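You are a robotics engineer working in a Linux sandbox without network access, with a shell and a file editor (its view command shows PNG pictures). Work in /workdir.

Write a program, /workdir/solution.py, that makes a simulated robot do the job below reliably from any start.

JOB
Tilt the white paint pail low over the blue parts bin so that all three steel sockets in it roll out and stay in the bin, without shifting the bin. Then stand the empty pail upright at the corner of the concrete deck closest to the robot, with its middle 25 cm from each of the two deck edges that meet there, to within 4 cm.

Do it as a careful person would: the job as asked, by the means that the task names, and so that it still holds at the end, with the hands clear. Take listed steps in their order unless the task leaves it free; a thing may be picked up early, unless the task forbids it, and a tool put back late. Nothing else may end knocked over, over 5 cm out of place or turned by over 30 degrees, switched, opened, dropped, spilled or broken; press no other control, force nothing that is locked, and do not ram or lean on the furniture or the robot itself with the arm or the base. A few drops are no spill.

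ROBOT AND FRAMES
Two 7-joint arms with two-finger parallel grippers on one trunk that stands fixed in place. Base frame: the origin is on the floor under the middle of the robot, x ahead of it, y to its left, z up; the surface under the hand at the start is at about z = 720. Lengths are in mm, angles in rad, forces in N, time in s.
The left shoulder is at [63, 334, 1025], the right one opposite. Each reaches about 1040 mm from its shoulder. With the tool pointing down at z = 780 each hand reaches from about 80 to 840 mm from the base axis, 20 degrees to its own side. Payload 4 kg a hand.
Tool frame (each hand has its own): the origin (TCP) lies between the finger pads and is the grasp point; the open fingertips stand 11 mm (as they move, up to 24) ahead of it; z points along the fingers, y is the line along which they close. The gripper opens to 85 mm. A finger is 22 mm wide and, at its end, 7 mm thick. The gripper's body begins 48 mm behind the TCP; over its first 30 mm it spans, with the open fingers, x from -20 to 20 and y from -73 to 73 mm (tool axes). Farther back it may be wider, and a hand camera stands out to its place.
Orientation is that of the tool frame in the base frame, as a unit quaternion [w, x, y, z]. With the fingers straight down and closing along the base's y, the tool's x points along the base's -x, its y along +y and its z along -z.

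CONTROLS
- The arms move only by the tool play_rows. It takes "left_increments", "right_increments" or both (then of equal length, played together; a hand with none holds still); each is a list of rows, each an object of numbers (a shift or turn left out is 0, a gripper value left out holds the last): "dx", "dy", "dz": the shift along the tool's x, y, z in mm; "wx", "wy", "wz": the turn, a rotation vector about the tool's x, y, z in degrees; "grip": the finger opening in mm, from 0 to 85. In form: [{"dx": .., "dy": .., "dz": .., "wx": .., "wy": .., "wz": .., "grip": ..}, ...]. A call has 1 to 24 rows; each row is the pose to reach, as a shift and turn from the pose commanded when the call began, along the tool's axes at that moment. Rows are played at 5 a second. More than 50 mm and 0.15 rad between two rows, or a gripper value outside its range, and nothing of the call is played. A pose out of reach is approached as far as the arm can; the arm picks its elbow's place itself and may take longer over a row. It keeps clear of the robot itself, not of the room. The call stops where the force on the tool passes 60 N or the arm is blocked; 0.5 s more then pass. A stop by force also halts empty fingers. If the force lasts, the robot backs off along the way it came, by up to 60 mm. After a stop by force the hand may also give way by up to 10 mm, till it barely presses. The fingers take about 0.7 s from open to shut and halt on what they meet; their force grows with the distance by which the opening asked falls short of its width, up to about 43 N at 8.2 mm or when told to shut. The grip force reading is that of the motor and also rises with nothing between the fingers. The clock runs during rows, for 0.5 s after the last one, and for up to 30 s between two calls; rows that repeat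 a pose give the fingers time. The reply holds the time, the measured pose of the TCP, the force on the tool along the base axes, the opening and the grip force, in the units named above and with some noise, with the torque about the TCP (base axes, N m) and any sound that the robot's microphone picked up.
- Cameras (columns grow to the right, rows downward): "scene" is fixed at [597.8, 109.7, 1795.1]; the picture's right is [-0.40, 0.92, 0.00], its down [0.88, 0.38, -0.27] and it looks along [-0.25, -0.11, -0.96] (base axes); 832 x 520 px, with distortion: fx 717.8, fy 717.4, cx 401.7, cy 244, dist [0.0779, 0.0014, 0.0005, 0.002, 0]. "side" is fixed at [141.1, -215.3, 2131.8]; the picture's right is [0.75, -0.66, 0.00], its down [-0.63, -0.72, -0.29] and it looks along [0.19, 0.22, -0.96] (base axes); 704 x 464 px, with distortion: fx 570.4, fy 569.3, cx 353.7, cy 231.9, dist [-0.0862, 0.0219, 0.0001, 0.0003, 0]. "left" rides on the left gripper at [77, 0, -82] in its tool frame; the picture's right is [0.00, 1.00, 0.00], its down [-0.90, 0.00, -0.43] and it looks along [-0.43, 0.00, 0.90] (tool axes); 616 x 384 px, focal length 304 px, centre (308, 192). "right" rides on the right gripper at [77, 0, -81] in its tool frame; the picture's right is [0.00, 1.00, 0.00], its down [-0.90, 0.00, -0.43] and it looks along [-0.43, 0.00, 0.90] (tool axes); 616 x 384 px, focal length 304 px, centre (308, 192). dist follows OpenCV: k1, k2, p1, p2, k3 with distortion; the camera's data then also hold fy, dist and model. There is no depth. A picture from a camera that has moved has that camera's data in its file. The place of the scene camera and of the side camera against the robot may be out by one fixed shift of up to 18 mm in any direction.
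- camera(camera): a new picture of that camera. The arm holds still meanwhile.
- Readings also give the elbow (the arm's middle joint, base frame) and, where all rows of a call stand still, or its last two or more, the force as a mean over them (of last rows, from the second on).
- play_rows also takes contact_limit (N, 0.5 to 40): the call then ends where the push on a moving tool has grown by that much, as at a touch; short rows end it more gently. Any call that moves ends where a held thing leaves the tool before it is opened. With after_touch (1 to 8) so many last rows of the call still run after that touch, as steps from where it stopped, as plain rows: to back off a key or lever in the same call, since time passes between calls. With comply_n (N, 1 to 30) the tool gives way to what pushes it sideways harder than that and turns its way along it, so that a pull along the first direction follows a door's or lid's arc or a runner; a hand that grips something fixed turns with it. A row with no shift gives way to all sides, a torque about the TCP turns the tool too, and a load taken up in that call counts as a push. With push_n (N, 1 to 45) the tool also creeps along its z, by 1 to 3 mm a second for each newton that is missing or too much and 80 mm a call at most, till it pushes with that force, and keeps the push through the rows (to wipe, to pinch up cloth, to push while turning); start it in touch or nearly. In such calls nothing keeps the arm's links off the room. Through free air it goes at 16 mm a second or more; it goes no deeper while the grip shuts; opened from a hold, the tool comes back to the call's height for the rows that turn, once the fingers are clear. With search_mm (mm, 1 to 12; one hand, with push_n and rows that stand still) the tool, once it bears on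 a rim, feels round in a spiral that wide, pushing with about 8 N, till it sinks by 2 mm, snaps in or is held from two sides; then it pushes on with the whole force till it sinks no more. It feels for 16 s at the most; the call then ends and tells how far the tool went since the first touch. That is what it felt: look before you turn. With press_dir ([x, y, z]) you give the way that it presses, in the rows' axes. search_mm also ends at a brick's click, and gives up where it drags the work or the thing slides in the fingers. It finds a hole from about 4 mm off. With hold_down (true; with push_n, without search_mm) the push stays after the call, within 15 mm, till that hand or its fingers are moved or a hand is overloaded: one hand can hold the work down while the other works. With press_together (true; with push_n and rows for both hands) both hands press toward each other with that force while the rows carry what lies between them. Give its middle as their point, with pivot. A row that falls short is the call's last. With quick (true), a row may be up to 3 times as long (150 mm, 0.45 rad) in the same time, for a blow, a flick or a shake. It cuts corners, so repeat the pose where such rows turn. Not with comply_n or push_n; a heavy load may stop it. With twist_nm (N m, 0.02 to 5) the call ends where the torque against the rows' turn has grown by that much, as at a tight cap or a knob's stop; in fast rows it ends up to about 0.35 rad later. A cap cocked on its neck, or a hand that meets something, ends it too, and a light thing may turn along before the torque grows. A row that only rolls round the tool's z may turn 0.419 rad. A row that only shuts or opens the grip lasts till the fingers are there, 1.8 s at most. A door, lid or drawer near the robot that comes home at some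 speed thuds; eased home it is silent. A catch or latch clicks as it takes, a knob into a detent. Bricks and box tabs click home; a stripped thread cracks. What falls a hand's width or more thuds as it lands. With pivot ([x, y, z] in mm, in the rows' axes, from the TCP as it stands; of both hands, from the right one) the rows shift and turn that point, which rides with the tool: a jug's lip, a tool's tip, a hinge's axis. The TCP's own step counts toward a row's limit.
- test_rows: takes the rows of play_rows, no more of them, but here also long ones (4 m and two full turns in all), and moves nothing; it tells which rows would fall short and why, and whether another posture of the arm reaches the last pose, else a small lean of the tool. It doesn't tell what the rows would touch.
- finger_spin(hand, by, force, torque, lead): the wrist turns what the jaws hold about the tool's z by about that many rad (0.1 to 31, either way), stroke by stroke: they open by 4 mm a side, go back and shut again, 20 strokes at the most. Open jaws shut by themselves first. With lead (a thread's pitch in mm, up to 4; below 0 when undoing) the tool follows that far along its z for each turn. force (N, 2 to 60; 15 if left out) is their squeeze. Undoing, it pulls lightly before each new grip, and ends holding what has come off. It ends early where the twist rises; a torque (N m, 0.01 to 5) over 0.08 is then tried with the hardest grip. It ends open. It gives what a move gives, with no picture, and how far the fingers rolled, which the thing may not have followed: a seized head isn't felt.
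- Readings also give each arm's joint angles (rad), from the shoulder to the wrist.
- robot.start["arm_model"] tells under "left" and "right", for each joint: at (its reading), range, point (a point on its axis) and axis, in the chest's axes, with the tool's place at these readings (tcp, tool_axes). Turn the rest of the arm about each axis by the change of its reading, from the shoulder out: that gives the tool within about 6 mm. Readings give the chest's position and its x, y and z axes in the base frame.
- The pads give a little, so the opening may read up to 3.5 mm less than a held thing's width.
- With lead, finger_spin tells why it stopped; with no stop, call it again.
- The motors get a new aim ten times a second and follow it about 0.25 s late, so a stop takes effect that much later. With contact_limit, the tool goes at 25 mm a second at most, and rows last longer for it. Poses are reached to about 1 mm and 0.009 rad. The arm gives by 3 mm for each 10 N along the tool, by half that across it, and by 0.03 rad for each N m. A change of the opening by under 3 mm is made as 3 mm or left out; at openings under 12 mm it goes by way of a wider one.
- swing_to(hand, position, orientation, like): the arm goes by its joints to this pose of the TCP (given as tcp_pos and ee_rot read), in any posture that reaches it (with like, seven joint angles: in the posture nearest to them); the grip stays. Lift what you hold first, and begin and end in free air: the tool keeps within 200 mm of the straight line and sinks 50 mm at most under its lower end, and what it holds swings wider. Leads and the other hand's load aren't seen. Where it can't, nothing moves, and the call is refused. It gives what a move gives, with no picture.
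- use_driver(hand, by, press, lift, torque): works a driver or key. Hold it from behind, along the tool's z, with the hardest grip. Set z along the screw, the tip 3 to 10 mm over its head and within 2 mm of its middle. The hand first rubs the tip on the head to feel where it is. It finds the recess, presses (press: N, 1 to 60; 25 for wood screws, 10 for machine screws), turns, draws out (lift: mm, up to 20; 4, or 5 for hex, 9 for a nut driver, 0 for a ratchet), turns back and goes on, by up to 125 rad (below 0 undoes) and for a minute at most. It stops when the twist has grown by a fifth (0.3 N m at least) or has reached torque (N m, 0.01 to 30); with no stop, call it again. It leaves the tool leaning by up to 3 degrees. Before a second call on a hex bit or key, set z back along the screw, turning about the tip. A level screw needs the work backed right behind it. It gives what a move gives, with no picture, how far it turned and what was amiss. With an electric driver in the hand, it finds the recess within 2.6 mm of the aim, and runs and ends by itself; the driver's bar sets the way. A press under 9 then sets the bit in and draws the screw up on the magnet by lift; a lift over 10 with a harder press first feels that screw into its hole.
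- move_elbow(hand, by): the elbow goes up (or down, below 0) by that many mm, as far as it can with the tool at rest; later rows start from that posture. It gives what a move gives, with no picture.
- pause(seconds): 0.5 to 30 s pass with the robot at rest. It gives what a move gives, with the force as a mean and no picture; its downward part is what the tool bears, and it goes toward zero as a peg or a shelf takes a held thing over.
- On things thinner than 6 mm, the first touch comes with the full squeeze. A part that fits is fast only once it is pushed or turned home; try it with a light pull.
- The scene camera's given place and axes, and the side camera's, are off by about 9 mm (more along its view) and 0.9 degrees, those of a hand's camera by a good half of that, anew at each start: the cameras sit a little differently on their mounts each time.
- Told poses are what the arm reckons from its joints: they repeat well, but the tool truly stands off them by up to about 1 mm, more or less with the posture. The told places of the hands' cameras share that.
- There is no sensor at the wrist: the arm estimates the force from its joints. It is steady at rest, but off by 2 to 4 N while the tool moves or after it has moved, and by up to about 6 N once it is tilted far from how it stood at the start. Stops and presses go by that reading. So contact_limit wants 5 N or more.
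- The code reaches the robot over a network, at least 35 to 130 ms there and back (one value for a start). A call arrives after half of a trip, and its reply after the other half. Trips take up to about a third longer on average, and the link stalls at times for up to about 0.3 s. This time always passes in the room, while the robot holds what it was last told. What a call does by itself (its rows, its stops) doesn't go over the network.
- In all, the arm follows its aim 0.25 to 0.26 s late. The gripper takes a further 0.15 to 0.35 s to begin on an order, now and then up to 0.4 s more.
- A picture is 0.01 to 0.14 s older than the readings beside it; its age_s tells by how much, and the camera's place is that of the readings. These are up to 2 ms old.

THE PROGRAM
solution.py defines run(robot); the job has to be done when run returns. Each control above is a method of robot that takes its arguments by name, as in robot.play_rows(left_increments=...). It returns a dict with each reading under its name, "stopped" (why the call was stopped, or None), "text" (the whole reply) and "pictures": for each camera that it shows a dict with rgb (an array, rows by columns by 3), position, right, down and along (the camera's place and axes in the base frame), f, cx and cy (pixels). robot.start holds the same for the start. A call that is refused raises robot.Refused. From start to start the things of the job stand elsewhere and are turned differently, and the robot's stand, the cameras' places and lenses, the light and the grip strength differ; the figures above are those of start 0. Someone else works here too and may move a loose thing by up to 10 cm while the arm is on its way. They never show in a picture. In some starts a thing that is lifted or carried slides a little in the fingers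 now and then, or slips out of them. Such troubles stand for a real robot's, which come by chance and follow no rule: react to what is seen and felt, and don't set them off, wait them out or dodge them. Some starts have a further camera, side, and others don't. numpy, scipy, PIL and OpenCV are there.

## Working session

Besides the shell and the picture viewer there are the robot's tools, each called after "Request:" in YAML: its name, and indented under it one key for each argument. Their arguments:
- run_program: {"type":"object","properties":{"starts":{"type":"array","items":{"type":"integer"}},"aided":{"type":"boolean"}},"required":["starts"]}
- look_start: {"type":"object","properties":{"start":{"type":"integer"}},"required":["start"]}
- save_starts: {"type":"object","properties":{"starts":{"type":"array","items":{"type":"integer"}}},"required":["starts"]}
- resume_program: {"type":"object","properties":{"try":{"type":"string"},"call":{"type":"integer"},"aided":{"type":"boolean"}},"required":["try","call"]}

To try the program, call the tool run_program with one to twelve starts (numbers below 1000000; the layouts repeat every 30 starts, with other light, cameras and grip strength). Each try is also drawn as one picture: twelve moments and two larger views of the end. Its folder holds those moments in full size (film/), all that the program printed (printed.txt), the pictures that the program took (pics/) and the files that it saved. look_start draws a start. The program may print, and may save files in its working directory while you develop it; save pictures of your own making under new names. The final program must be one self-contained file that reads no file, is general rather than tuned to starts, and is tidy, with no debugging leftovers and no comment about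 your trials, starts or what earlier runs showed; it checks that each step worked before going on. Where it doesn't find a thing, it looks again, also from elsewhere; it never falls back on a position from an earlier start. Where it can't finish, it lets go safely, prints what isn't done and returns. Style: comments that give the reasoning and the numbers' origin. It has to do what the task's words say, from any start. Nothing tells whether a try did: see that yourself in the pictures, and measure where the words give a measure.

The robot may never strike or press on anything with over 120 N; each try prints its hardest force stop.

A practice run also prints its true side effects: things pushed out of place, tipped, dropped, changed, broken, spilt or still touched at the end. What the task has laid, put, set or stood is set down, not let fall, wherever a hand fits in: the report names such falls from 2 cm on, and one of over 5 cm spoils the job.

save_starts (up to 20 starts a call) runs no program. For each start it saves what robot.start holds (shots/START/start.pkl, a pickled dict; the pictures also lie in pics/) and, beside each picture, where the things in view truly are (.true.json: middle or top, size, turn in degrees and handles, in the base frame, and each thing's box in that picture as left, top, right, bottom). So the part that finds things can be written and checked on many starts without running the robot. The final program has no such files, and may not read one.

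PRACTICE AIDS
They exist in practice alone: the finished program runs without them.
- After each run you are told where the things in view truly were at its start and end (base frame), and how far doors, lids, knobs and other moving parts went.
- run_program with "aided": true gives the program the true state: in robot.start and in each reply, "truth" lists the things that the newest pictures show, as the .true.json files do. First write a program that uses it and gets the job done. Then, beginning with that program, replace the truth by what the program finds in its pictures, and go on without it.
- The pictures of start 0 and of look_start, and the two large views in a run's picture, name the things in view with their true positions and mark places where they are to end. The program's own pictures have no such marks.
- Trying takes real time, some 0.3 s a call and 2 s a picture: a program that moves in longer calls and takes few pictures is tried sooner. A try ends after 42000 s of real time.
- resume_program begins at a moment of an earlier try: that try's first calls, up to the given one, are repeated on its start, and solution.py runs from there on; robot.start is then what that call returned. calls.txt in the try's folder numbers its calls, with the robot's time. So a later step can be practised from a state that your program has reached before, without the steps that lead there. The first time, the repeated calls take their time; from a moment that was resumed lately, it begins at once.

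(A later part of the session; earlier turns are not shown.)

```bash
cd /workdir && cat src/2_*.py
```

```text
# ------------------------------------------------------------------------------------------ seeing

class View:
    """One picture with its camera. Colours are compared as ratios, since the exposure varies."""

    def __init__(self, picture):
        self.eye = np.array(picture["position"], float)
        self.axes = np.array([picture["right"], picture["down"], picture["along"]], float)
        self.focal = np.array([picture["f"], picture.get("fy", picture["f"])])
        self.centre = np.array([picture["cx"], picture["cy"]])
        self.dist = np.array(picture.get("dist", np.zeros(5)), float)
        self.rgb = cv2.GaussianBlur(np.asarray(picture["rgb"], np.float32), (0, 0), 0.8)
        red, green, blue = np.moveaxis(np.log(self.rgb + 8), -1, 0)    # 8: the grain in the dark
        self.light = np.log(self.rgb.mean(-1) + 8)
        self.warmth = red - blue
        # The bin has far more blue than red, and unlike the pail's teal label also than green.
        self.blue = (blue - red > 0.3) & (blue - green > 0.2)
        self.clipped = np.mean(self.rgb.max(-1) > 250)
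        if self.clipped > 0.5:      # so overexposed that the concrete is white and the bin pale
            self.blue |= (self.rgb[..., 2] > 248) & (self.rgb[..., 0] < 225)

    def project(self, points):
        """Pixels of the points; NaN behind the camera."""
        local = (points - self.eye) @ self.axes.T
        depth = np.where(local[..., 2] > 1, local[..., 2], np.nan)
        x, y = local[..., 0] / depth, local[..., 1] / depth
        k1, k2, p1, p2, k3 = self.dist
        r2 = x * x + y * y
        gain = 1 + r2 * (k1 + r2 * (k2 + r2 * k3))
        return self.centre + self.focal * np.stack(
            [x * gain + 2 * p1 * x * y + p2 * (r2 + 2 * x * x),
             y * gain + 2 * p2 * x * y + p1 * (r2 + 2 * y * y)], -1)

    def on_level(self, pixels, z):
        """Where the pixels' rays meet the level z."""
        flat = ((np.reshape(pixels, (-1, 1, 2)) - self.centre) / self.focal).astype(float)
        flat = cv2.undistortPoints(flat, np.eye(3), self.dist)[:, 0]
        rays = np.c_[flat, np.ones(len(flat))] @ self.axes
        return self.eye + rays * ((z - self.eye[2]) / rays[:, 2:])

    def sample(self, image, points):
        """The image's values at the points; NaN out of the picture."""
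        return values_at(image, self.project(points))

    def covered(self, bodies):
        """Mask of the pixels that these convex bodies cover, each given by its corners."""
        mask = np.zeros(self.light.shape, np.uint8)
        for corners in np.nan_to_num(self.project(np.asarray(bodies))).clip(-9999, 9999):
            cv2.fillConvexPoly(mask, cv2.convexHull(np.round(corners * 16).astype(np.int32)), 1, shift=4)
        return mask

    def pixel_size(self, point):
        return float((point - self.eye) @ self.axes[2] / self.focal[0])


def values_at(image, pixels):
    rows = np.nan_to_num(pixels, nan=-9).clip(-9, 9999).astype(np.float32).reshape(-1, pixels.shape[-2], 2)
    values = cv2.remap(image.astype(np.float32), rows, None, cv2.INTER_LINEAR, borderValue=np.nan)
    return values.reshape(pixels.shape[:-1])


def disc(radius):
    return cv2.getStructuringElement(cv2.MORPH_ELLIPSE, (2 * int(round(radius)) + 1,) * 2)


def blobs(mask):
    """The pixels (column, row) of each connected patch, largest first."""
    count, labels = cv2.connectedComponents(mask.astype(np.uint8))
    return sorted((np.argwhere(labels == k)[:, ::-1] for k in range(1, count)), key=len, reverse=True)


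def pail_match(view, poses, blur=1.5, count=72):
    """How well the black inside of a pail in each pose fits the picture, from 0 to 1.

    A white pail shows poorly on concrete, but its black patch is plain in any light. The patch is
    bounded by the paint's upper edge where that is seen through the mouth, and elsewhere by the
    mouth's near edge. Brightness is compared blur pixels to both sides of this outline.
    """
    eye = carried(np.linalg.inv(poses), view.eye[None])
    edges = (DARK_R, -DARK_DEPTH), (PAIL_R, 0.0)
    total, weight = 0.0, 0.0
    for (radius, z), (other_radius, other_z) in (edges, edges[::-1]):
        points = ring(radius, z, count)
        crossing = eye + (points - eye) * (other_z - eye[..., 2:]) / (z - eye[..., 2:])
        bounds = (length(crossing[..., :2]) < other_radius) & (eye[..., 2] > 0)
        reach = length(points - eye)
        step = ring(1, 0, count) * (blur * reach / view.focal[0])[..., None]
        outer, inner = (view.sample(view.light, carried(poses, points + way * step)) for way in (1, -1))
        share = bounds / reach      # near parts of the outline are longer in the picture
        total = total + (share * np.nan_to_num(np.tanh((outer - inner) / 0.6))).sum(-1)
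        weight = weight + share.sum(-1)
    # A sliver of outline proves little, so count at least 60 % of a full circle.
    return total / np.maximum(weight, 0.6 * count / length(eye[..., 0, :] + DARK_DEPTH * Z))


def find_standing_pail(view, low, high):
    """(x, y) of the upright pail between these bounds, or None."""
    spots = grid(np.arange(low[0], high[0], 9), np.arange(low[1], high[1], 9))
    coarse = 7 / view.pixel_size(view.on_level(view.centre, DECK)[0])
    rough = pail_match(view, standing(*spots.T), coarse, 24)

    def fine(tries):
        # From close by, the camera's own offset of some mm in height spoils the fit, so a little is allowed.
        return pail_match(view, shift(tries[:, 2:] * Z) @ standing(*tries.T[:2]), 2.5) - (tries[:, 2] / 40) ** 2

    fits = [climb(fine, (*spots[k], 0), (3, 3, 3)) for k in np.argsort(-rough)[:8]]
    best, match = max(fits, key=lambda fit: fit[1])
    return best[:2] if match > 0.6 else None    # the pail gives about 0.9, other dark things under 0.5


def bail_match(view, spot, tries):
    """For each (direction, angle over level), the share of such a bail that shows as a thin bright line."""
    shade = np.log(view.rgb[..., 2] + 8)    # on concrete, blue is the last colour to be overexposed
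    best = np.zeros(len(tries))
    for x, y in spot + grid((-2, 2), (-2, 2)):
        # Near the lugs the wire merges with the bead, so its ends are left out.
        wire = view.project(carried(standing(x, y, tries[:, 0]), bail_points(tries[:, 1], 49)[:, 6:-6]))
        across = np.gradient(wire, axis=1)[..., ::-1] * (1, -1)
        across *= 6 / view.pixel_size(vec(x, y, DECK + PAIL_H)) / length(across)[..., None]     # the wire is 6 thick
        left, middle, right = (values_at(shade, wire + way * across) for way in (-1, 0, 1))
        ridge = np.nan_to_num(middle - np.maximum(left, right)).clip(0, 0.08) / 0.08
        radius = length(view.on_level(wire, DECK + PAIL_H)[:, :2] - spot).reshape(ridge.shape)
        best = np.maximum(best, (ridge * (np.abs(radius - PAIL_R) > 9)).mean(-1))
    return best


def find_bail(views, spot, expected):
    """Direction of the bail and its angle over level, from all the views in which the pail shows.

    One view is not enough, as the white wire can vanish against bright concrete. A bail at rest,
    and one that points as expected, are taken to be likelier.
    """
    tries = grid(np.arange(0, 360, 4) * DEG, np.r_[BAIL_REST, np.arange(25, 91, 4) * DEG])
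    spots = [find_standing_pail(view, spot - 45, spot + 45) for view in views]      # each camera is a bit off
    match = np.mean([bail_match(view, own, tries) for view, own in zip(views, spots) if own is not None], 0)
    match += 0.1 * (tries[:, 1] == BAIL_REST)
    if expected is not None:
        match += 0.1 * (np.abs(wrap(tries[:, 0] - expected)) < 20 * DEG)
    return tries[np.argmax(match)]


def steel_in_pail(view, spot):
    """Area of what is steel-grey and stands out sharply on the pail's dark brown floor."""
    cells = vec(*np.indices((141, 141)) - 70, 20 - PAIL_H)
    floor = length(cells[..., :2]) < 64
    warmth, light = (view.sample(image, carried(standing(*spot), cells)) for image in (view.warmth, view.light))
    light[~floor] = light[floor].max()
    # The floor's sheen is grey too, but broad and soft.
    steel = floor & (cv2.morphologyEx(light, cv2.MORPH_TOPHAT, disc(8)) > 0.35) & (warmth < np.median(warmth[floor]) - 0.1)
    return steel.sum()


def sockets_in_bin(view, bin_frame):
    """How many solid patches on the bin's floor are greyer than it and, unlike its sheen, full of edges."""
    cells = vec(*np.indices((221, 137)) - np.array([110, 68])[:, None, None], 15)
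    warmth, light = (np.nan_to_num(view.sample(image, carried(bin_frame, cells))) for image in (view.warmth, view.light))
    edges = cv2.morphologyEx(cv2.morphologyEx(light, cv2.MORPH_GRADIENT, disc(3)), cv2.MORPH_CLOSE, disc(5))
    steel = ((cv2.morphologyEx(warmth, cv2.MORPH_TOPHAT, disc(22)) > 0.22) & (edges > 0.3)).astype(np.uint8)
    depth = cv2.distanceTransform(np.pad(cv2.morphologyEx(steel, cv2.MORPH_CLOSE, disc(3)), 1), cv2.DIST_L2, 5)
    count = 0
    while depth.max() > 6.5:    # a socket is 22 to 30 thick and up to 35 long
        cv2.circle(depth, cv2.minMaxLoc(depth)[3], 22, 0, -1)
        count += 1
    return count


def find_corner(view):
    """A frame in a corner of the deck, x and y along its edges, from a hand over the deck; or None.

    The concrete is warmer and lighter than the floor and the robot. Its stains are the warmer the
    darker they are, so a mix of both is even all over it. On a map of that, the quarter plane that
    holds the most deck and the least else is sought for each direction of its edges; the one with
    the longest edges wins.
    """
    tone = view.warmth + view.light / 4
    rows, columns = np.indices(tone.shape)
    down, aside = rows - view.centre[1], np.abs(columns - view.centre[0])
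    fingers = (aside > 85) & (down > 25) & (down > aside - 150)
    tone[fingers | (cv2.dilate(view.blue.astype(np.uint8), disc(4)) > 0)] = np.nan     # these hide the deck
    is_deck = np.tanh((tone - np.nanpercentile(tone, 75) + 0.11) / 0.04)    # the floor is 0.2 under the deck
    cell = 4
    cells = vec(*(np.indices((300, 300)) - 150) * cell, 0)
    fits = []
    for yaw in np.arange(0, 360, 2) * DEG:
        frame = deck_pose(*view.eye[:2], yaw)
        chart = np.nan_to_num(view.sample(is_deck, carried(frame, cells)))
        held = chart[::-1, ::-1].cumsum(0).cumsum(1)[::-1, ::-1]
        tip = np.unravel_index(np.argmax(held), held.shape)
        fits.append((*place(frame @ shift(cells[tip]))[:2], yaw))

    def edge_lengths(tries, gap=5):
        """For each of the two edges, along how many mm the tone changes across it."""
        along = np.arange(0, 600, cell)
        frames = deck_pose(*np.transpose(tries))
        inner, outer = (view.sample(is_deck, carried(frames, np.r_[vec(along, side, 0), vec(side, along, 0)]))
                        for side in (gap, -gap))
        return np.nan_to_num(inner - outer).reshape(len(tries), 2, -1).sum(-1) * cell / 2

    first = fits[np.argmax(edge_lengths(fits, 12).clip(0).prod(-1))]
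    best, _ = climb(lambda tries: edge_lengths(tries).sum(-1), first, (4, 4, DEG))
    return deck_pose(*best) if edge_lengths([best], 8).min() > 120 else None


def bare_deck(view, spot):
    """Mask of what has the concrete's colour, but for the pail at this spot."""
    pail = view.covered(carried(standing(*spot), np.r_[ring(140, 0, 16), ring(110, -PAIL_H, 16)])[None])
    bare = (view.warmth > np.percentile(view.warmth, 75) - 0.15) & (pail == 0)
    return cv2.erode(bare.astype(np.uint8), disc(2))


def bin_blocks(pose):
    """The corners of the bin's side walls, its back, its low front and its floor."""
    x, y = BIN_HALF
    blocks = [((-x, x), (-y, BIN_WALL - y), BIN_H), ((-x, x), (y - BIN_WALL, y), BIN_H),
              ((x - BIN_WALL, x), (-y, y), BIN_H), ((-x, BIN_WALL - x), (-y, y), BIN_FRONT_H), ((-x, x), (-y, y), 0)]
    return carried(pose, np.array([grid(xs, ys, (0, top)) for xs, ys, top in blocks]))


def find_bin(view):
    """The pose in which the bin's outline best covers a blue patch, or None."""
    fits = []
    for pixels in blobs(cv2.morphologyEx(view.blue.astype(np.uint8), cv2.MORPH_OPEN, disc(1)))[:3]:
        middle = view.on_level(pixels.mean(0), DECK + BIN_H / 2)[0]
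        if len(pixels) * view.pixel_size(middle) ** 2 < BIN_HALF.prod():    # a quarter of its foot
            continue
        patch = np.zeros(view.light.shape, np.float32)
        patch[pixels[:, 1], pixels[:, 0]] = 1
        patch = cv2.GaussianBlur(patch, (0, 0), 1.5)

        def overlap(rows):
            masks = (view.covered(bin_blocks(deck_pose(*row))) for row in rows)
            sums = np.array([(cv2.mean(patch, mask)[0], cv2.countNonZero(mask)) for mask in masks])
            both = sums.prod(-1)
            return both / (sums[:, 1] + len(pixels) - both)

        yaws = grid(middle[:1], middle[1:2], np.arange(0, 180, 15) * DEG)
        first = yaws[np.argmax(overlap(yaws))]
        # Only the notch over the low front tells the two ends apart, so both are tried.
        fits += [climb(overlap, first + (0, 0, flip), (8, 8, 4 * DEG)) for flip in (0, np.pi)]
    best, match = max(fits, key=lambda fit: fit[1], default=(None, 0))
    return deck_pose(*best) if match > 0.6 else None
```

```bash
cd /workdir && cat src/3_*.py src/4_*.py
```

```text
# ------------------------------------------------------------------------------------------ moving

HANDS = ("left", "right")
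DOWN = turn(Y, np.pi)   # fingers down; turned about z by an angle, the camera is opposite that heading
OPENING = 50.0          # leaves 20 to each side of the pail's bead
HOVER = 85.0            # over the grip: the fingertips are 40 over the mouth, the camera sees all of it
SAFE_Z = 1085.0         # a swing may sink by 50, and the fingertips still pass over an upright bail
WRIST = 310.0           # behind the TCP
ARM_REACH = 690.0       # from shoulder to wrist, with the elbow well bent
CAMERA = shift([77, 0, -82]) @ turn(Y, -np.arctan2(0.43, 0.90))     # z is where it looks


class Trouble(Exception):
    """A step did not go as planned."""


class Arm:
    """Kinematics of one arm, for stacks of postures."""

    def __init__(self, start, hand):
        model = start["arm_model"][hand]
        chest = placed(start["chest position"], Rotation.from_matrix(np.transpose(start["chest axes"])))
        self.at = np.array(model["at"])
        self.limits = np.array(model["range"]).T
        self.points = carried(chest, np.array(model["point"]))
        self.axes = np.array(model["axis"]) @ chest[:3, :3].T
        self.axes /= length(self.axes)[:, None]
        self.tool = chest @ placed(model["tcp"], Rotation.from_matrix(np.transpose(model["tool_axes"])))
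        self.shoulder = self.points[1]

    def forward(self, postures):
        """The tool's poses, and each joint's point and axis."""
        chain, points, axes = shift(np.zeros((len(postures), 3))), [], []
        for point, axis, angle in zip(self.points, self.axes, (postures - self.at).T):
            points.append(chain[:, :3, :3] @ point + place(chain))
            axes.append(chain[:, :3, :3] @ axis)
            joint = turn(axis, angle)
            joint[:, :3, 3] = point - joint[:, :3, :3] @ point
            chain = chain @ joint
        return chain @ self.tool, np.stack(points, 1), np.stack(axes, 1)

    def follow(self, postures, goals, rounds=3, limited=True):
        """The nearest postures for these tool poses (damped least squares), and by how much they miss."""
        lever = 300     # about the hand's length: weighs turns against shifts
        middle, half = self.limits.mean(0), np.ptp(self.limits, axis=0) / 2
        for k in range(rounds + 1):
            tool, points, axes = self.forward(postures)
            twist = (tool[:, :3, :3] @ turn_between(tool, goals)[..., None])[..., 0]
            error = np.c_[(place(goals) - place(tool)) / lever, twist]
            if k == rounds:
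                return postures, length(error) * lever
            effect = np.concatenate([np.cross(axes, place(tool)[:, None] - points) / lever, axes], -1)
            jacobian = np.swapaxes(effect, 1, 2)
            inverse = effect @ np.linalg.inv(jacobian @ effect + 1e-3 * np.eye(6))
            # The spare freedom keeps the elbow up and the joints off their limits.
            out = (postures - middle) / half
            ease = -0.03 * (out * [0, 0, 2, 0, 0, 0, 0] + 4 * limited * out ** 7)[..., None]
            step = (inverse @ (error[..., None] - jacobian @ ease) + ease)[..., 0]
            postures = postures + step / np.maximum(1, np.abs(step).max(1, keepdims=True) / 0.4)
            postures = postures.clip(*self.limits) if limited else wrap(postures)

    def reach(self, goals):
        """Like follow, but from a plain elbow-up posture that points toward each goal."""
        plain = np.array([[0, 0.4, 0, 1.6, 0, 1.1, 0]])
        ahead = bearing(place(self.forward(plain)[0]) - self.shoulder)
        postures = plain.repeat(len(goals), 0)
        postures[:, 0] = wrap(bearing(place(goals) - self.shoulder) - ahead) * self.axes[0, 2]
        postures[:, 6] = turn_between(self.forward(postures)[0], goals) @ self.tool[:3, :3].T @ self.axes[6]
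        return self.follow(self.follow(postures, goals, 12, limited=False)[0].clip(*self.limits), goals)

    def slack(self, postures):
        """How far the joints are from their limits; an elbow within 0.4 of straight counts as there."""
        room = np.minimum(postures - self.limits[0], self.limits[1] - postures)
        return np.minimum(room.min(-1), postures[:, 3] - 0.4)

    def above(self, poses):
        """Where swings to and from these poses end: at a safe height, drawn in to be within reach."""
        wrist = place(poses @ shift(-WRIST * Z))
        rise = np.maximum(SAFE_Z - np.minimum(poses[..., 2, 3], wrist[..., 2]), 0)
        out = (wrist - self.shoulder) * (1, 1, 0)
        farthest = np.sqrt(ARM_REACH ** 2 - (wrist[..., 2] + rise - self.shoulder[2]) ** 2)
        return shift(out * np.minimum(farthest / length(out) - 1, 0)[..., None] + rise[..., None] * Z) @ poses


def steps_between(a, b, step, swivel):
    """Poses on the straight way from a to b, at most step mm and swivel rad apart."""
    twist = turn_between(a, b)
    count = int(max(length(place(b) - place(a)) / step, length(twist) / swivel)) + 1
    share = np.arange(1, count + 1)[:, None] / count
    return list(placed(place(a) + share * (place(b) - place(a)),
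                       Rotation.from_matrix(a[:3, :3]) * Rotation.from_rotvec(share * twist)))


class Hands:
    """The robot's controls in terms of poses. A move that fails raises Trouble."""

    def __init__(self, robot):
        self.robot = robot
        self.readings = robot.start
        self.arms = {hand: Arm(robot.start, hand) for hand in HANDS}
        self.fixed_cameras = [name for name in robot.start["pictures"] if name not in HANDS]

    def view(self, camera):
        return View(self.robot.camera(camera=camera)["pictures"][camera])

    def pose(self, hand):
        return placed(self.readings[f"{hand}_tcp_pos"],
                      Rotation.from_quat(np.roll(self.readings[f"{hand}_ee_rot"], -1)))

    def width(self, hand):
        return self.readings[f"{hand}_gripper_width"]

    def rows(self, hand, poses):
        # Counted from the measured pose, so that each call makes up for the sag left by the last.
        here, poses = self.pose(hand), np.array(poses)
        numbers = np.c_[place(np.linalg.inv(here) @ poses), turn_between(here, poses) / DEG]
        return [dict(zip(("dx", "dy", "dz", "wx", "wy", "wz"), row)) for row in numbers.tolist()]

    def check(self, hand, goal):
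        if self.readings["stopped"]:
            raise Trouble(self.readings["stopped"])
        here = self.pose(hand)
        if length(place(here) - place(goal)) > 10 or length(turn_between(here, goal)) > 4 * DEG:
            raise Trouble(f"the {hand} hand fell short of its aim")

    def play(self, hand, poses, **options):
        for k in range(0, len(poses), 24):
            batch = poses[k:k + 24]
            self.readings = self.robot.play_rows(**{f"{hand}_increments": self.rows(hand, batch)}, **options)
            self.check(hand, batch[-1])

    def line(self, hand, goal, step=40, **options):
        self.play(hand, steps_between(self.pose(hand), goal, step, 6 * DEG), **options)

    def feel_toward(self, hand, goal, force, step=8):
        """Go toward the goal till the tool meets this force."""
        rows = self.rows(hand, steps_between(self.pose(hand), goal, step, DEG))
        self.readings = self.robot.play_rows(**{f"{hand}_increments": rows[:24]}, contact_limit=force)

    def can_follow(self, hand, poses):
        rows = self.rows(hand, poses)
        return "fall short" not in self.robot.test_rows(**{f"{hand}_increments": rows})["text"]

    def grip(self, hand, opening):
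        if abs(self.width(hand) - opening) > 3:
            self.readings = self.robot.play_rows(**{f"{hand}_increments": [{"grip": opening}] * 3})

    def let_go(self, hand):
        """Open, and draw the fingers back along themselves, out of the pail's mouth."""
        if self.width(hand) < OPENING + 5 and self.pose(hand)[2, 3] < SAFE_Z - 10:
            self.grip(hand, OPENING)
            if self.pose(hand)[2, 2] < -0.7:
                self.line(hand, self.pose(hand) @ shift(-HOVER * Z), 20)
        self.grip(hand, 85)

    def swing(self, hand, goal, posture, halvings=2):
        """Go by the joints. A wide arc is refused for straying from the straight line; its halves are not."""
        try:
            self.readings = self.robot.swing_to(
                hand=hand, position=place(goal).tolist(), like=posture.tolist(),
                orientation=np.roll(Rotation.from_matrix(goal[:3, :3]).as_quat(), 1).tolist())
        except self.robot.Refused as refusal:
            if not halvings:
                raise Trouble(f"the {hand} arm cannot swing there: {refusal}") from None
            arm, halfway = self.arms[hand], (posture + self.readings[f"{hand}_joint angles"]) / 2
            self.swing(hand, arm.above(arm.forward(halfway[None])[0][0]), halfway, halvings - 1)
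            self.swing(hand, goal, posture, halvings - 1)
        self.check(hand, goal)

    def travel(self, hand, goal, posture):
        """Take the empty hand to the goal, over everything on the deck."""
        arm, here = self.arms[hand], self.pose(hand)
        if here[2, 3] < SAFE_Z - 10:
            self.line(hand, arm.above(here))
        over = arm.above(goal)
        self.swing(hand, over, posture)
        if not np.allclose(over, goal):
            self.line(hand, goal)

    def park(self, hand):
        """Out of the other arm's way, at the hand's own side, with its camera looking in over the deck."""
        arm = self.arms[hand]
        outward = np.sign(arm.shoulder[1])
        goal = shift([270, 680 * outward, 1180]) @ turn(Z, -75 * DEG * outward) @ turn(Y, -10 * DEG) @ DOWN
        if length(place(self.pose(hand)) - place(goal)) > 20:
            self.travel(hand, goal, arm.reach(goal[None])[0][0])

    def take_over(self, hand):
        self.park(HANDS[1 - HANDS.index(hand)])

    def look_down(self, find, spot, height, attempt=0):
        """What find makes of a picture from right over the spot; each attempt takes it another way round."""
        # Tipped by 6 degrees, so that the spot lies above the fingers in the picture.
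        turns = turn(Z, np.arange(0, 360, 20) * DEG) @ turn(Y, -6 * DEG) @ DOWN
        goals = shift([*spot, height]) @ turns @ np.linalg.inv(CAMERA)
        choices = []
        for hand, arm in self.arms.items():
            in_reach = arm.above(goals)
            postures, miss = arm.reach(in_reach)
            ease = (np.minimum(arm.slack(postures), 0.5) - miss - length(place(in_reach - goals)) / 50
                    - length(place(goals) - arm.shoulder) / 1000 - length(place(goals - self.pose(hand))) / 5000)
            k = np.argsort(-ease)[2 * attempt]
            choices.append((-ease[k], hand, in_reach[k], postures[k]))
        for _, hand, goal, posture in sorted(choices):
            self.take_over(hand)
            self.travel(hand, goal, posture)
            view = self.view(hand)
            found = find(view)
            if found is not None or view.clipped < 0.1:     # else the other camera may be better exposed
                break
        return found


# ---------------------------------------------------------------------------------------- planning

GRIP_DEPTH = 30.0       # of the TCP under the mouth; any deeper, and the rim hides the inside from the camera
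CARRY = 26.0            # of the pail's foot over the deck: if it slides, it lands before it leaves the pads
LEAN = 25 * DEG         # of the hand where the pail is far off: it spares the arm 130 of reach
BERTH = PAIL_OUT + 22   # from the pail's middle to the bin or a deck edge
LIP_HEIGHT = 150.0      # over the deck while pouring, 25 over the bin's walls
START_OF_POUR = 96 * DEG    # steel starts to slide on the tapered wall from 100 degrees on ...
FULL_TILT = 120 * DEG       # ... and is out by 110

# Balls (x, y, z, radius) that cover the fingers, the hand up to the wrist and the camera.
HAND = np.array([[0, -28, 0, 13], [0, 28, 0, 13], [0, -32, -30, 16], [0, 32, -30, 16], [0, -38, -62, 24],
                 [0, 38, -62, 24], [0, 0, -120, 45], [0, 0, -180, 48], [0, 0, -240, 48], [0, 0, -WRIST, 55],
                 [77, 0, -95, 35], [55, 0, -175, 48]], float)
# The wall narrows by 8 toward the foot.
PAIL = np.concatenate([ring(PAIL_OUT - 8 * down, -PAIL_H * down, 20) for down in np.linspace(0, 1, 7)])


def from_bin(bin_frame, points):
    """Distance of the points from the bin's outline on the deck (below 0 inside), and height over its walls."""
    local = carried(np.linalg.inv(bin_frame), points)
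    beyond = np.abs(local[..., :2]) - BIN_HALF
    return length(beyond.clip(0)) + beyond.max(-1).clip(None, 0), local[..., 2] - BIN_H


def from_bin_walls(bin_frame, points):
    aside, over = from_bin(bin_frame, points)
    return np.hypot(aside, over.clip(0))


def from_stand(points):
    """Distance from the deck and from the robot's stand: its plate, pole and the arms' feet."""
    x, y, z = np.moveaxis(points, -1, 0)
    return np.minimum.reduce([z - np.where(x < 190, DECK + 20, DECK), np.hypot(x + 60, y) - 30,
                              np.hypot(x - 60, np.abs(y) - 330) - 60 + (z - 1090).clip(0)])


def grasp(azimuth, side, lean=0.0):
    """The tool in the pail's frame: astride its wall, the camera to either side, leaning away from that."""
    depth = GRIP_DEPTH - 15 * np.sin(lean)      # leaning lowers one edge of the gripper's body toward the rim
    return turn(Z, azimuth) @ shift([PAIL_R, 0, -depth]) @ turn(Z, side * np.pi / 2) @ DOWN @ turn(Y, lean)


def free_grasps(scene, lean=0.0):
    """(azimuth, side) of the grasps that keep clear of the bail and its lugs."""
    choices = grid(np.pi + np.arange(-54, 55, 18) * DEG, (-1, 1))
    balls = carried(grasp(*choices.T, lean), HAND[:, :3])
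    gaps = length(balls[:, :, None] - bail_points(scene.bail_raised, 41)).min(-1) - HAND[:, 3]
    return choices[gaps.min(-1) > min(10, gaps.min(-1).max() - 3)]


def route(scene, end):
    """Spots on the least bowed way over the deck from the pail to the end, clear of the bin; or None."""
    share = np.linspace(0, 1, 41)[:, None]
    start, way = scene.spot, end - scene.spot
    aside = heading(bearing(way) + np.pi / 2)[:2]
    for bow in sorted(range(-280, 281, 20), key=abs):
        spots = start + share * way + np.sin(share * np.pi) * bow * aside
        points = vec(*spots.T, DECK)
        room = np.minimum(from_bin(scene.bin, points)[0], carried(np.linalg.inv(scene.corner), points)[:, :2].min(-1))
        # A pail that stands too close may leave, but not come closer.
        if room[-1] >= BERTH and room.min() >= min(BERTH, room[0] - 1):
            return spots[::5]
    return None


def carry_poses(spots, yaw, swivel):
    """The lifted pail along the spots, turning evenly by swivel."""
    return shift(CARRY * Z) @ standing(*spots.T, yaw + np.linspace(0, swivel, len(spots)))


def pour_poses(pour, tilts):
    """The pail at these tilts, from upright over its stage to pouring into the bin.

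    From a stage right behind the bin the lip moves in at once, while the body swings up and away;
    it stays high till the body is over the wall. From any other the foot first rises over the walls.
    """
    begin, foot = (0, CARRY) if pour.direct else (55 * DEG, np.interp(tilts, (0, 55 * DEG), (CARRY, LIP_HEIGHT)))
    first = pour.stage + PAIL_R * heading(pour.direction)[:2]
    spots = first + np.interp(tilts, (begin, 86 * DEG), (0, 1))[:, None] * (pour.lip - first)
    heights = np.maximum(foot + PAIL_H * np.cos(tilts), LIP_HEIGHT + np.interp(tilts, (70 * DEG, START_OF_POUR), (38, 0)))
    return (shift(heights[:, None] * Z) @ deck_pose(*spots.T, pour.direction) @ turn(Y, tilts)
            @ shift(-PAIL_R * X) @ turn(Z, -pour.lip_azimuth))


def rate(arm, scene, paths, grasps):
    """How well the arm can take the pail along each path (-inf: not at all), and its first posture."""
    first = standing(*scene.spot, scene.yaw) @ grasps
    hover = first @ shift(-HOVER * Z)
    start, miss = arm.reach(arm.above(hover))
    tools = np.concatenate([hover[:, None], first[:, None], paths @ grasps[:, None]], 1)
    slack, room = arm.slack(start), np.full(len(paths), np.inf)
    alive = np.flatnonzero(miss < 3)
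    postures = start[alive]
    for k in range(tools.shape[1]):
        if not len(alive):
            break
        before, tool = postures, tools[alive, k]
        postures, miss = arm.follow(before, tool)
        slack[alive] = np.minimum(slack[alive], arm.slack(postures))
        balls, joints = carried(tool, HAND[:, :3]), arm.forward(postures)[1]
        links = (joints[:, [1, 3, 3]] + joints[:, [3, 3, 5]]) / 2   # upper arm, elbow and forearm, 50 thick
        pail_middle = carried(tool @ np.linalg.inv(grasps[alive]), -PAIL_H / 2 * Z[None])
        room[alive] = np.minimum.reduce([
            room[alive], (from_bin_walls(scene.bin, balls) - HAND[:, 3]).min(-1),
            (from_stand(balls) - HAND[:, 3]).min(-1) - 15, from_bin_walls(scene.bin, links).min(-1) - 80,
            length(links - pail_middle).min(-1) - 190])
        # Where the joints have to leap, the wrist is near straight and the way is unsure.
        keep = (miss < 3) & (slack[alive] > 0.08) & (room[alive] > 15) & (np.abs(postures - before).max(-1) < 0.9)
        alive, postures = alive[keep], postures[keep]
    ratings = np.full(len(paths), -np.inf)
    ratings[alive] = 2 * np.minimum(slack[alive], 0.4) + np.minimum(room[alive], 45) / 60
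    return ratings, start


def best_plans(arms, scene, options, count=6):
    """The best of the options (each with path, grasp and merit) for either hand, best first."""
    options = list(options)
    if not options:
        return []
    paths, grasps = np.array([option.path for option in options]), np.array([option.grasp for option in options])
    plans = []
    for hand, arm in arms.items():
        plans += [Record(**vars(option), hand=hand, posture=posture, rating=rating + option.merit)
                  for option, rating, posture in zip(options, *rate(arm, scene, paths, grasps)) if rating > -np.inf]
    return sorted(plans, key=lambda plan: -plan.rating)[:count]


def pour_options(scene, full_tilt, offsets):
    """Ways to carry the pail to a stage and pour from there; offsets lead round the bin from behind the lip."""
    tilts = np.r_[np.arange(12, 100, 12) * DEG, np.linspace(START_OF_POUR, full_tilt, 3)[1:]]
    body = np.r_[PAIL, bail_points(scene.bail_raised)]
    grips = free_grasps(scene)
    for across, offset in grid(np.arange(-180, 180, 15) * DEG, offsets):    # across 0: toward the back wall
        direction = bearing(scene.bin[:3, 0]) + across
        away = place(scene.bin) - np.arange(400)[:, None] * heading(direction + offset)
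        stage = away[np.argmax(from_bin(scene.bin, away)[0] > BERTH + 1), :2]
        # The sockets fly on by about 50, so the lip stays short of the middle, but well inside the walls.
        lip = place(scene.bin @ shift(-heading(across) * (65, 38, 0)))[:2]
        spots = route(scene, stage)
        if spots is None:
            continue
        for (azimuth, side), skew in itertools.product(grips[::1 if offset == 0 else 3], np.arange(-40, 41, 20) * DEG):
            # With the lip opposite the fingers, the hand is high over the bin, and the pail's weight
            # bears flat on the pads instead of twisting it between them.
            pour = Record(stage=stage, lip=lip, direction=direction, direct=offset == 0,
                          lip_azimuth=wrap(azimuth + np.pi + skew))
            tilting = pour_poses(pour, tilts)
            gap = from_bin_walls(scene.bin, carried(tilting, body)).min()
            short_way = wrap(direction - pour.lip_azimuth - scene.yaw)
            for swivel in (short_way, short_way - np.sign(short_way) * 2 * np.pi):
                if gap > 14 and abs(swivel) < 250 * DEG:
                    # Best toward the high back wall, with the bail out of the sockets' way, by a short way.
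                    merit = (0.25 * np.cos(across) + 0.2 * min(abs(pour.lip_azimuth), 0.9) + min(gap, 24) / 40
                             - 1.2 * abs(skew) - 0.06 * abs(swivel) - length(np.diff(spots, axis=0)).sum() / 2500
                             - (not pour.direct) * (0.3 + 0.1 * abs(offset)))
                    carry = carry_poses(spots, scene.yaw, swivel)
                    yield Record(carry=carry, path=np.r_[carry, tilting], grasp=grasp(azimuth, side), merit=merit, pour=pour)


def plan_pours(arms, scene, full_tilt):
    """Pours from right behind the bin keep the pail lowest; others are only weighed if those are awkward."""
    plans = []
    for offsets in ([0], np.array([-135, -90, -45, 45, 90, 135, 180]) * DEG):
        plans += best_plans(arms, scene, pour_options(scene, full_tilt, offsets))
        if plans and plans[0].rating > 1.3:
            break
    return sorted(plans, key=lambda plan: -plan.rating)


def move_options(scene, goal, lean):
    """Ways to carry the pail to the goal, or else a part of the way, for another grip to go on."""
    way = goal - scene.spot
    for share, aside in [(1, 0), *grid((0.8, 0.6, 0.4, 0.2), (0, -150, 150))]:
        end = scene.spot + share * way + aside * heading(bearing(way) + np.pi / 2)[:2]
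        spots = route(scene, end)
        if spots is None or length(goal - end) > 0.9 * length(way):
            continue
        for (azimuth, side), swivel in itertools.product(free_grasps(scene, lean), np.arange(-90, 91, 45) * DEG):
            merit = 3 * (share == 1) - length(goal - end) / 300 - 0.2 * abs(swivel) - 0.1 * abs(azimuth - np.pi)
            carry = carry_poses(spots, scene.yaw, swivel)
            yield Record(carry=carry, path=carry, grasp=grasp(azimuth, side, lean), merit=merit)


def plan_moves(arms, scene, goal):
    return best_plans(arms, scene, move_options(scene, goal, 0)) or best_plans(arms, scene, move_options(scene, goal, LEAN))
```

```bash
cd /workdir && cat src/5_*.py; cat mk.sh; cat dev/spy.py; cat dev/sum.py; cat dev/brief.sh
```

```text
# ----------------------------------------------------------------------------------------- holding

class Lost(Trouble):
    """The pail is no longer in the hand."""


class Hold:
    """The pail in one hand. Moves are given as poses of the pail, and each is followed by a look at it."""

    def __init__(self, hands, hand, pail_grasp):
        self.hands, self.hand = hands, hand
        self.as_gripped = self.in_hand = np.linalg.inv(pail_grasp)
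        self.followed, self.slide, self.swing = True, 0.0, 0.0
        self.feel()
        # The fingers have just centred the wall, so whatever the first picture shows amiss is the
        # camera's own offset. Later pictures are measured against it.
        tries = grid(*[np.arange(-12, 13, 2.5)] * 3, [0], [0])
        self.first_fit = self.fit(tries, (1, 1, 1, 0, DEG))
        if self.match < 0.5:
            raise Trouble("the pail does not stand as it should in the fingers")

    def feel(self):
        if self.hands.width(self.hand) < 1.2:   # on the wall the fingers stop 3 to 5 apart
            raise Lost("the pail is not in the fingers")

    def displaced(self, tries):
        """The pail in the tool's frame, for rows of (x, y, slide toward its foot, turn about y, turn about x)."""
        by = tries[..., :3] @ np.array([X, Y, -self.as_gripped[:3, 2]])
        return shift(by) @ turn(Y, tries[..., 3]) @ turn(X, tries[..., 4]) @ self.as_gripped

    def fit(self, tries, steps):
        view, tool = self.hands.view(self.hand), self.hands.pose(self.hand)

        def match(rows, blur=3):
            return pail_match(view, tool @ self.displaced(rows), blur, 144)

        fits = [climb(match, tries[k], steps) for k in np.argsort(-match(tries, 7))[:3]]
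        best, self.match = max(fits, key=lambda fit: fit[1])
        return best

    def watch(self):
        """Measure how the pail lies in the hand: between the pads it can slide, and swing about y."""
        self.feel()
        tries = self.first_fit + grid([0], [0], np.arange(-12, 61, 3), np.arange(-33, 34, 3) * DEG, [0])
        change = (self.fit(tries, (0, 1, 2, 1.5 * DEG, DEG)) - self.first_fit) * (0, 0, 1, 1, 1)
        self.followed = self.match > 0.5
        if not self.followed and (self.slide < -8 or self.pose()[2, 2] < 0.1):
            # Mouth down, it slides into the hand, where it sits safely but its rim hides the inside.
            change, self.followed = np.array([0, 0, -15, self.swing, 0]), True
        if self.followed:
            self.in_hand = self.displaced(change)
            self.slide, self.swing = change[2:4]

    def check(self, slide=24):
        """The fingers reach 54 down the wall. Small slides are made up for, larger ones call for a new grip."""
        if not self.followed or self.slide > slide or abs(self.swing) > 14 * DEG:
            raise Trouble("the pail slid in the fingers")

    def pose(self):
        return self.hands.pose(self.hand) @ self.in_hand

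    def move(self, poses, step=25, strict=True):
        """Take the pail through these poses. Unless strict, only its loss is Trouble."""
        tools = [self.hands.pose(self.hand)]
        for tool in np.asarray(poses) @ np.linalg.inv(self.in_hand):
            tools += steps_between(tools[-1], tool, step, 8 * DEG)
        try:
            self.hands.play(self.hand, tools[1:])
        except Trouble:
            if strict:
                raise
        finally:
            self.watch()
        if strict:
            self.check()

    def set_down(self):
        """Stand the pail where it is, feeling for the deck, and let go."""
        here = self.pose()
        rest = standing(*carried(here, -PAIL_H * Z[None])[0, :2], bearing(here[:3, 0]))
        self.move([shift(12 * Z) @ rest], 10, strict=False)
        for _ in range(3):  # the force reading is rough, so a touch well above the deck is felt for again
            self.hands.feel_toward(self.hand, shift(-24 * Z) @ rest @ np.linalg.inv(self.in_hand), 6, step=3)
            if self.pose()[2, 3] < rest[2, 3] + 7:
                break
        self.hands.let_go(self.hand)


# ----------------------------------------------------------------------------------------- the job

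class Job:
    ROUNDS = 20     # three if all goes well, and one more for each slide
    SEARCHES = 4    # each takes its pictures another way round

    def __init__(self, robot):
        self.hands = Hands(robot)
        self.scene = Record(corner=None, yaw=None, sockets=0, pail_empty=False)
        self.pours = self.troubles = self.vain_searches = 0
        self.delivered = self.at_corner = False

    def locate_corner(self):
        """The deck's corner nearest to the robot, looking from further out till one shows."""
        def from_inside(view):      # from beyond an edge, the slab's side passes for its top
            corner = find_corner(view)
            inside = corner is not None and carried(np.linalg.inv(corner), view.eye[None])[0, :2].min() > 20
            return corner if inside else None

        for x, y in ((340, 330), (420, 200), (340, 600), (550, 450)):
            corners = [self.hands.look_down(find_corner, (x, side * y), 1290, self.troubles % 3) for side in (1, -1)]
            corners = [corner for corner in corners if corner is not None]
            if corners:
                rough = min(corners, key=lambda corner: length(corner[:2, 3]))
                corner = self.hands.look_down(from_inside, place(rough @ shift([130, 130, 0]))[:2], 1220)
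                if corner is not None and length(place(corner - rough)) < 70:
                    return corner
        raise Trouble("no corner of the deck is in sight")

    def seek(self, name, hints, find):
        """Look down on each hinted spot, then all over the deck, till the thing is found right under the camera."""
        sweep = list(grid((400, 620), (0, 350, -350)))
        for attempt, spot in enumerate([hint for hint in hints if hint is not None][:2] + sweep):
            for _ in range(3):
                found = self.hands.look_down(find, spot, 1195, (attempt + self.troubles) % 4)
                if found is None:
                    break
                if length(found.spot - spot) < 30:      # from there the pail's wall hides no socket
                    return found
                spot = found.spot
        raise Trouble(f"the {name} is not in sight")

    def survey(self):
        """Find bin and pail roughly with the fixed cameras, then exactly from right above."""
        hands, scene = self.hands, self.scene
        for hand in HANDS:
            hands.park(hand)
        if scene.corner is None:
            scene.corner = self.locate_corner()
            for hand in HANDS:
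                hands.park(hand)
        views = {camera: hands.view(camera) for camera in (*hands.fixed_cameras, *HANDS)}

        def bin_in(view):
            pose = find_bin(view)
            return pose if pose is None else Record(spot=pose[:2, 3], pose=pose, view=view)

        def pail_in(view):
            spot = find_standing_pail(view, view.eye[:2] - 300, view.eye[:2] + 300)
            return spot if spot is None else Record(spot=spot, view=view)

        rough = [views[camera] for camera in hands.fixed_cameras]
        bin_ = self.seek("bin", [found.spot for found in map(bin_in, rough) if found], bin_in)
        scene.bin, scene.sockets = bin_.pose, sockets_in_bin(bin_.view, bin_.pose)
        scene.sightings = [find_standing_pail(view, (150, -800), (1000, 800)) for view in rough]
        pail = self.seek("upright pail", scene.sightings, pail_in)
        scene.spot = pail.spot
        scene.yaw, scene.bail_raised = find_bail([pail.view, bin_.view, *rough], scene.spot, scene.yaw)
        scene.bare = {camera: bare_deck(view, scene.spot) for camera, view in views.items() if view.clipped <= 0.5}
        scene.pail_empty = steel_in_pail(pail.view, scene.spot) < 80     # one socket shows 250 or more
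        for attempt in (2, 4):      # a socket in the shade of a wall may only show from elsewhere
            if scene.pail_empty and scene.sockets < SOCKETS:
                again = hands.look_down(bin_in, bin_.spot, 1195, attempt)
                scene.sockets = max(scene.sockets, sockets_in_bin(again.view, again.pose) if again else 0)

    def check_bin(self, busy_hand):
        """Blue where there was bare deck means that someone has moved the bin."""
        middle = place(self.scene.bin) + BIN_H / 2 * Z
        for camera, bare in self.scene.bare.items():
            if camera != busy_hand:
                view = self.hands.view(camera)
                near = view.covered([middle + ring(260, 0, 16)])
                fresh = cv2.morphologyEx(view.blue & bare & near, cv2.MORPH_OPEN, disc(1))
                if fresh.sum() * view.pixel_size(middle) ** 2 > 600:    # a strip of 4 along its short side
                    raise Trouble("the bin has been moved")

    def check_pail(self):
        """Each fixed camera has to show the pail where it did in the survey."""
        for camera, before in zip(self.hands.fixed_cameras, self.scene.sightings):
            if before is not None:
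                now = find_standing_pail(self.hands.view(camera), before - 18, before + 19)
                if now is None or length(now - before) > 10:
                    self.at_corner = False
                    raise Trouble("the pail has been moved")

    def pick_up(self, plans):
        """Grip the pail for the first of the plans that the robot confirms."""
        hands, scene = self.hands, self.scene
        for plan in plans[:4]:
            hands.take_over(plan.hand)
            hands.grip(plan.hand, OPENING)
            hands.travel(plan.hand, standing(*scene.spot, scene.yaw) @ plan.grasp @ shift(-HOVER * Z), plan.posture)
            if hands.can_follow(plan.hand, plan.path @ plan.grasp):
                break
        else:
            raise Trouble("no way to take the pail is within reach")
        # A last look from close by: the pail may have been moved while the arm was on its way.
        spot = find_standing_pail(hands.view(plan.hand), scene.spot - 40, scene.spot + 40)
        if spot is None or length(spot - scene.spot) > 22:
            raise Trouble("the pail has been moved")
        there = standing(*spot, scene.yaw) @ plan.grasp
        hands.line(plan.hand, there @ shift(-(GRIP_DEPTH + 30) * Z))
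        hands.feel_toward(plan.hand, there, 10)
        if length(place(hands.pose(plan.hand) - there)) > 5:
            raise Trouble("the fingers met something on their way down")
        hands.grip(plan.hand, 0)
        return plan, Hold(hands, plan.hand, plan.grasp)

    def tilt(self, hold, pour, full_tilt):
        """Pour, and bring the pail upright again whatever happens.

        Tilted steadily, the sockets stick and then rush out together, hard enough to shift the
        light bin. So the pail is rocked, a little further each time, and they inch to the lip.
        """
        def swing(begin, end, strict=True):
            if begin != end:
                tilts = np.linspace(begin, end, int(abs(end - begin) / (7.5 * DEG)) + 2)[1:]
                hold.move(pour_poses(pour, tilts), 48, strict)

        peaks = np.r_[np.arange(97, 114, 0.7) * DEG, np.linspace(115 * DEG, full_tilt, 5)]
        rocks = peaks[:, None] - np.array([7, 0, 7, 14]) * DEG
        shakes = np.tile([0, -20], 7)[:-1]      # along its axis: worth 5 degrees more to a socket that still sticks
        # Half tilted, the pail is off the deck and hangs by friction alone: no place to stop and look.
        foot_low = 30 * DEG if pour.direct else 0
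        hold.check(slide=12)    # the grip has to be nearly whole for this
        self.check_bin(hold.hand)
        try:
            swing(0, foot_low)
            swing(foot_low, START_OF_POUR)
            for tilts in np.array_split(rocks, 5):
                self.check_bin(hold.hand)
                hold.move(pour_poses(pour, tilts.ravel()), 40)
            hold.move(pour_poses(pour, np.array([full_tilt])) @ shift(shakes[:, None] * Z), 40)
        finally:
            hold.feel()
            reached = np.arccos(hold.pose()[2, 2].clip(-1, 1))
            swing(reached, min(reached, foot_low), strict=False)
            swing(min(reached, foot_low), 0, strict=False)

    def carry(self, plans, full_tilt=None):
        """One pick-and-place, with a pour at its end if the plan has one."""
        plan, hold = self.pick_up(plans)
        self.at_corner = False
        try:
            hold.move([shift(CARRY * Z) @ hold.pose()], 10)
            way = length(np.diff(place(plan.carry), axis=0)).sum()
            for part in np.array_split(plan.carry[1:], min(1 + int(way / 130), 4)):
                self.check_bin(hold.hand)
                hold.move(part)
            if full_tilt:
                self.tilt(hold, plan.pour, full_tilt)
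        finally:
            hold.feel()
            self.scene.yaw = bearing(hold.pose()[:3, 0])
            hold.set_down()

    def step(self):
        """Look, and do the next thing. True once nothing more can be done."""
        self.vain_searches += 1
        self.survey()
        self.vain_searches = 0
        scene, arms = self.scene, self.hands.arms
        goal = place(scene.corner @ shift([INSET, INSET, 0]))[:2]
        # Of the 40 allowed, the corner's place may take 12. A pail just set there is known better
        # from the arm than from the camera, which is off by about 10 and need only confirm it.
        self.at_corner = length(scene.spot - goal) < (26 if self.delivered else 15)
        self.delivered = False
        if not scene.pail_empty or not (scene.sockets or self.pours):
            full_tilt = FULL_TILT + min(self.pours, 2) * 7 * DEG
            plans = plan_pours(arms, scene, full_tilt) or plan_pours(arms, scene, full_tilt := FULL_TILT)
            if plans:
                self.carry(plans, full_tilt)
                self.pours += 1
            else:
                self.carry(plan_moves(arms, scene, scene.bin[:2, 3]) or plan_moves(arms, scene, goal))
        elif not self.at_corner:
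            self.carry(plan_moves(arms, scene, goal))
            self.delivered = True
        else:
            self.clear_hands()
            self.check_pail()
            return True
        return False

    def undone(self):
        """What the last look did not show as done."""
        checks = ((self.scene.sockets >= SOCKETS, f"only {self.scene.sockets} sockets show in the bin"),
                  (self.scene.pail_empty, "the pail has not been seen empty"),
                  (self.at_corner, "the pail does not stand at the corner"))
        return [what for done, what in checks if not done]

    def clear_hands(self):
        for hand in HANDS:
            self.hands.let_go(hand)
        for hand in HANDS:
            self.hands.park(hand)


def run(robot):
    job = Job(robot)
    for _ in range(job.ROUNDS):
        try:
            finished = job.step()
        except (Trouble, robot.Refused) as trouble:
            print("Trouble:", trouble)
            job.troubles += 1
            finished = job.vain_searches == job.SEARCHES
        try:
            job.clear_hands()
        except (Trouble, robot.Refused) as trouble:
            print("A hand is not back:", trouble)
        if finished:
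            break
    undone = job.undone()
    print(f"Not done: {'; '.join(undone)}." if undone else "Done.")
#!/bin/sh
cd /workdir; cat src/[1-9]_*.py dev/spy.py > solution.py; python3 -m pyflakes solution.py 2>/dev/null; python3 -c "import ast;ast.parse(open('solution.py').read())"


import pickle, traceback
_log = open('log.txt', 'w')
def log(*a): print(*a, file=_log, flush=True)
def _after(cls, name, fn):
    f = getattr(cls, name)
    def g(self, *a, **k):
        r = f(self, *a, **k); fn(self, r); return r
    setattr(cls, name, g)
def _hf(self, r):
    d = self.in_hand @ np.linalg.inv(self.as_gripped)
    log('watch', np.round(np.r_[d[:3, 3], self.swing / DEG, turn_between(np.eye(4), d)[0] / DEG], 1), round(self.match, 2))
_after(Hold, 'watch', _hf)
_fit = Hold.fit
def fit(self, tries, steps):
    r = _fit(self, tries, steps)
    if steps[0]: log('first', np.round(r / [1, 1, 1, DEG, DEG], 1), round(self.match, 2))
    return r
Hold.fit = fit
def _sv(self, r):
    s = self.scene
    log('survey', np.round(s.spot), np.round(np.array([s.yaw, s.bail_raised]) / DEG), 'empty', s.pail_empty, s.sockets, 'bin', np.round(s.bin[:2, 3]),
        round(bearing(s.bin[:3, 0]) / DEG), 'corner', np.round(s.corner[:2, 3]), round(bearing(s.corner[:3, 0]) / DEG, 1))
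_after(Job, 'survey', _sv)
_after(Job, 'pick_up', lambda self, r: log('plan', r[0].hand, round(r[0].rating, 2), getattr(getattr(r[0], 'pour', None), 'direct', None)))
_run = run
def run(robot):
    import builtins
    pics = []
    class Spy:
        start = robot.start; Refused = robot.Refused; last = robot.start
        def __getattr__(s, n):
            def call(**k):
                try: r = getattr(robot, n)(**k)
                except robot.Refused as e:
                    log('REFUSED', n, e); raise
                if n == 'camera':
                    p = dict(r['pictures'][k['camera']]); p['rgb'] = cv2.imencode('.png', p['rgb'])[1]
                    pics.append((k['camera'], p, {a: b for a, b in s.last.items() if a not in ('pictures', 'arm_model', 'truth')}, r.get('truth')))
                    t = {x['name']: x for x in r.get('truth') or []}
                    log(f' pic{len(pics)-1}', k['camera'], s.last['time'], *[f"{n[:7]} {t[n]['centre']} {t[n].get('tilt')}" for n in ('paint pail', 'parts bin') if n in t])
                elif n == 'test_rows':
                    if 'every row' not in r['text']: log('TEST', r['text'])
                else:
                    s.last = r
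                    h = k.get('hand') or ('left' if 'left_increments' in k else 'right')
                    heard = [x for x in r['text'].split('\n') if 'heard' in x]
                    log(' ', n[:4], h[0], r['time'], np.round(r[h + '_tcp_pos']), 'w', r[h + '_gripper_width'], r[h + '_finger_force'], 'Fz', r[h + '_wrist_force'][2], *heard, ('STOP ' + r['stopped'][:110]) if r['stopped'] else '')
                return r
            return call
    def both(*a, **k):
        builtins.print(*a, **k)
        if 'file' not in k: log('>>', *a)
    globals()['print'] = both
    try: _run(Spy())
    finally: pickle.dump(pics, open('pics.pkl', 'wb'))
import sys,glob,re,numpy as np
for f in sorted(glob.glob(f'/workdir/runs/{sys.argv[1]}_*/log.txt'),key=lambda f:int(re.findall(r'start(\d+)',f)[0])):
    L=open(f).read().split('\n')
    w=[(np.array(re.findall(r'-?\d+\.\d*',l.split(']')[0]),float),float(l.split(']')[1])) for l in L if l.startswith('watch')]
    plans=' '.join(l.split()[1][0]+{'True':'P','False':'P*','None':'m'}[l.split()[3]] for l in L if l.startswith('plan'))
    sv=[l.split('empty')[1].split()[:2] for l in L if l.startswith('survey')]
    print(f.split('/')[-2],'z',min(x[0][2] for x in w),max(x[0][2] for x in w),'y',max(abs(x[0][3]) for x in w),'m',min(x[1] for x in w),'|',plans,'|',' '.join(a[0]+b for a,b in sv))
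    for l in L:
        if l.startswith(('REF','TEST')) or 'STOP' in l and 'as was asked' not in l:print('  ',l[:150])
#!/bin/sh
grep -E "^(watch|first|plan|survey|>>|REF|TEST)|heard|STOP" /workdir/runs/$1/log.txt | awk '{ if ($1=="watch") {gsub(/[\[\]]/," "); printf "%s/%s(%s) ", $4,$5,$7} else if ($0 ~ /as was asked/) printf "touch "; else if ($0 ~ /heard/ && $0 !~ /STOP/) {sub(/.*heard: /,""); printf "<%s> ", $0} else print "\n" $0 }' | grep -v '^$' | cut -c1-420 | uniq | head -${2:-40}
```

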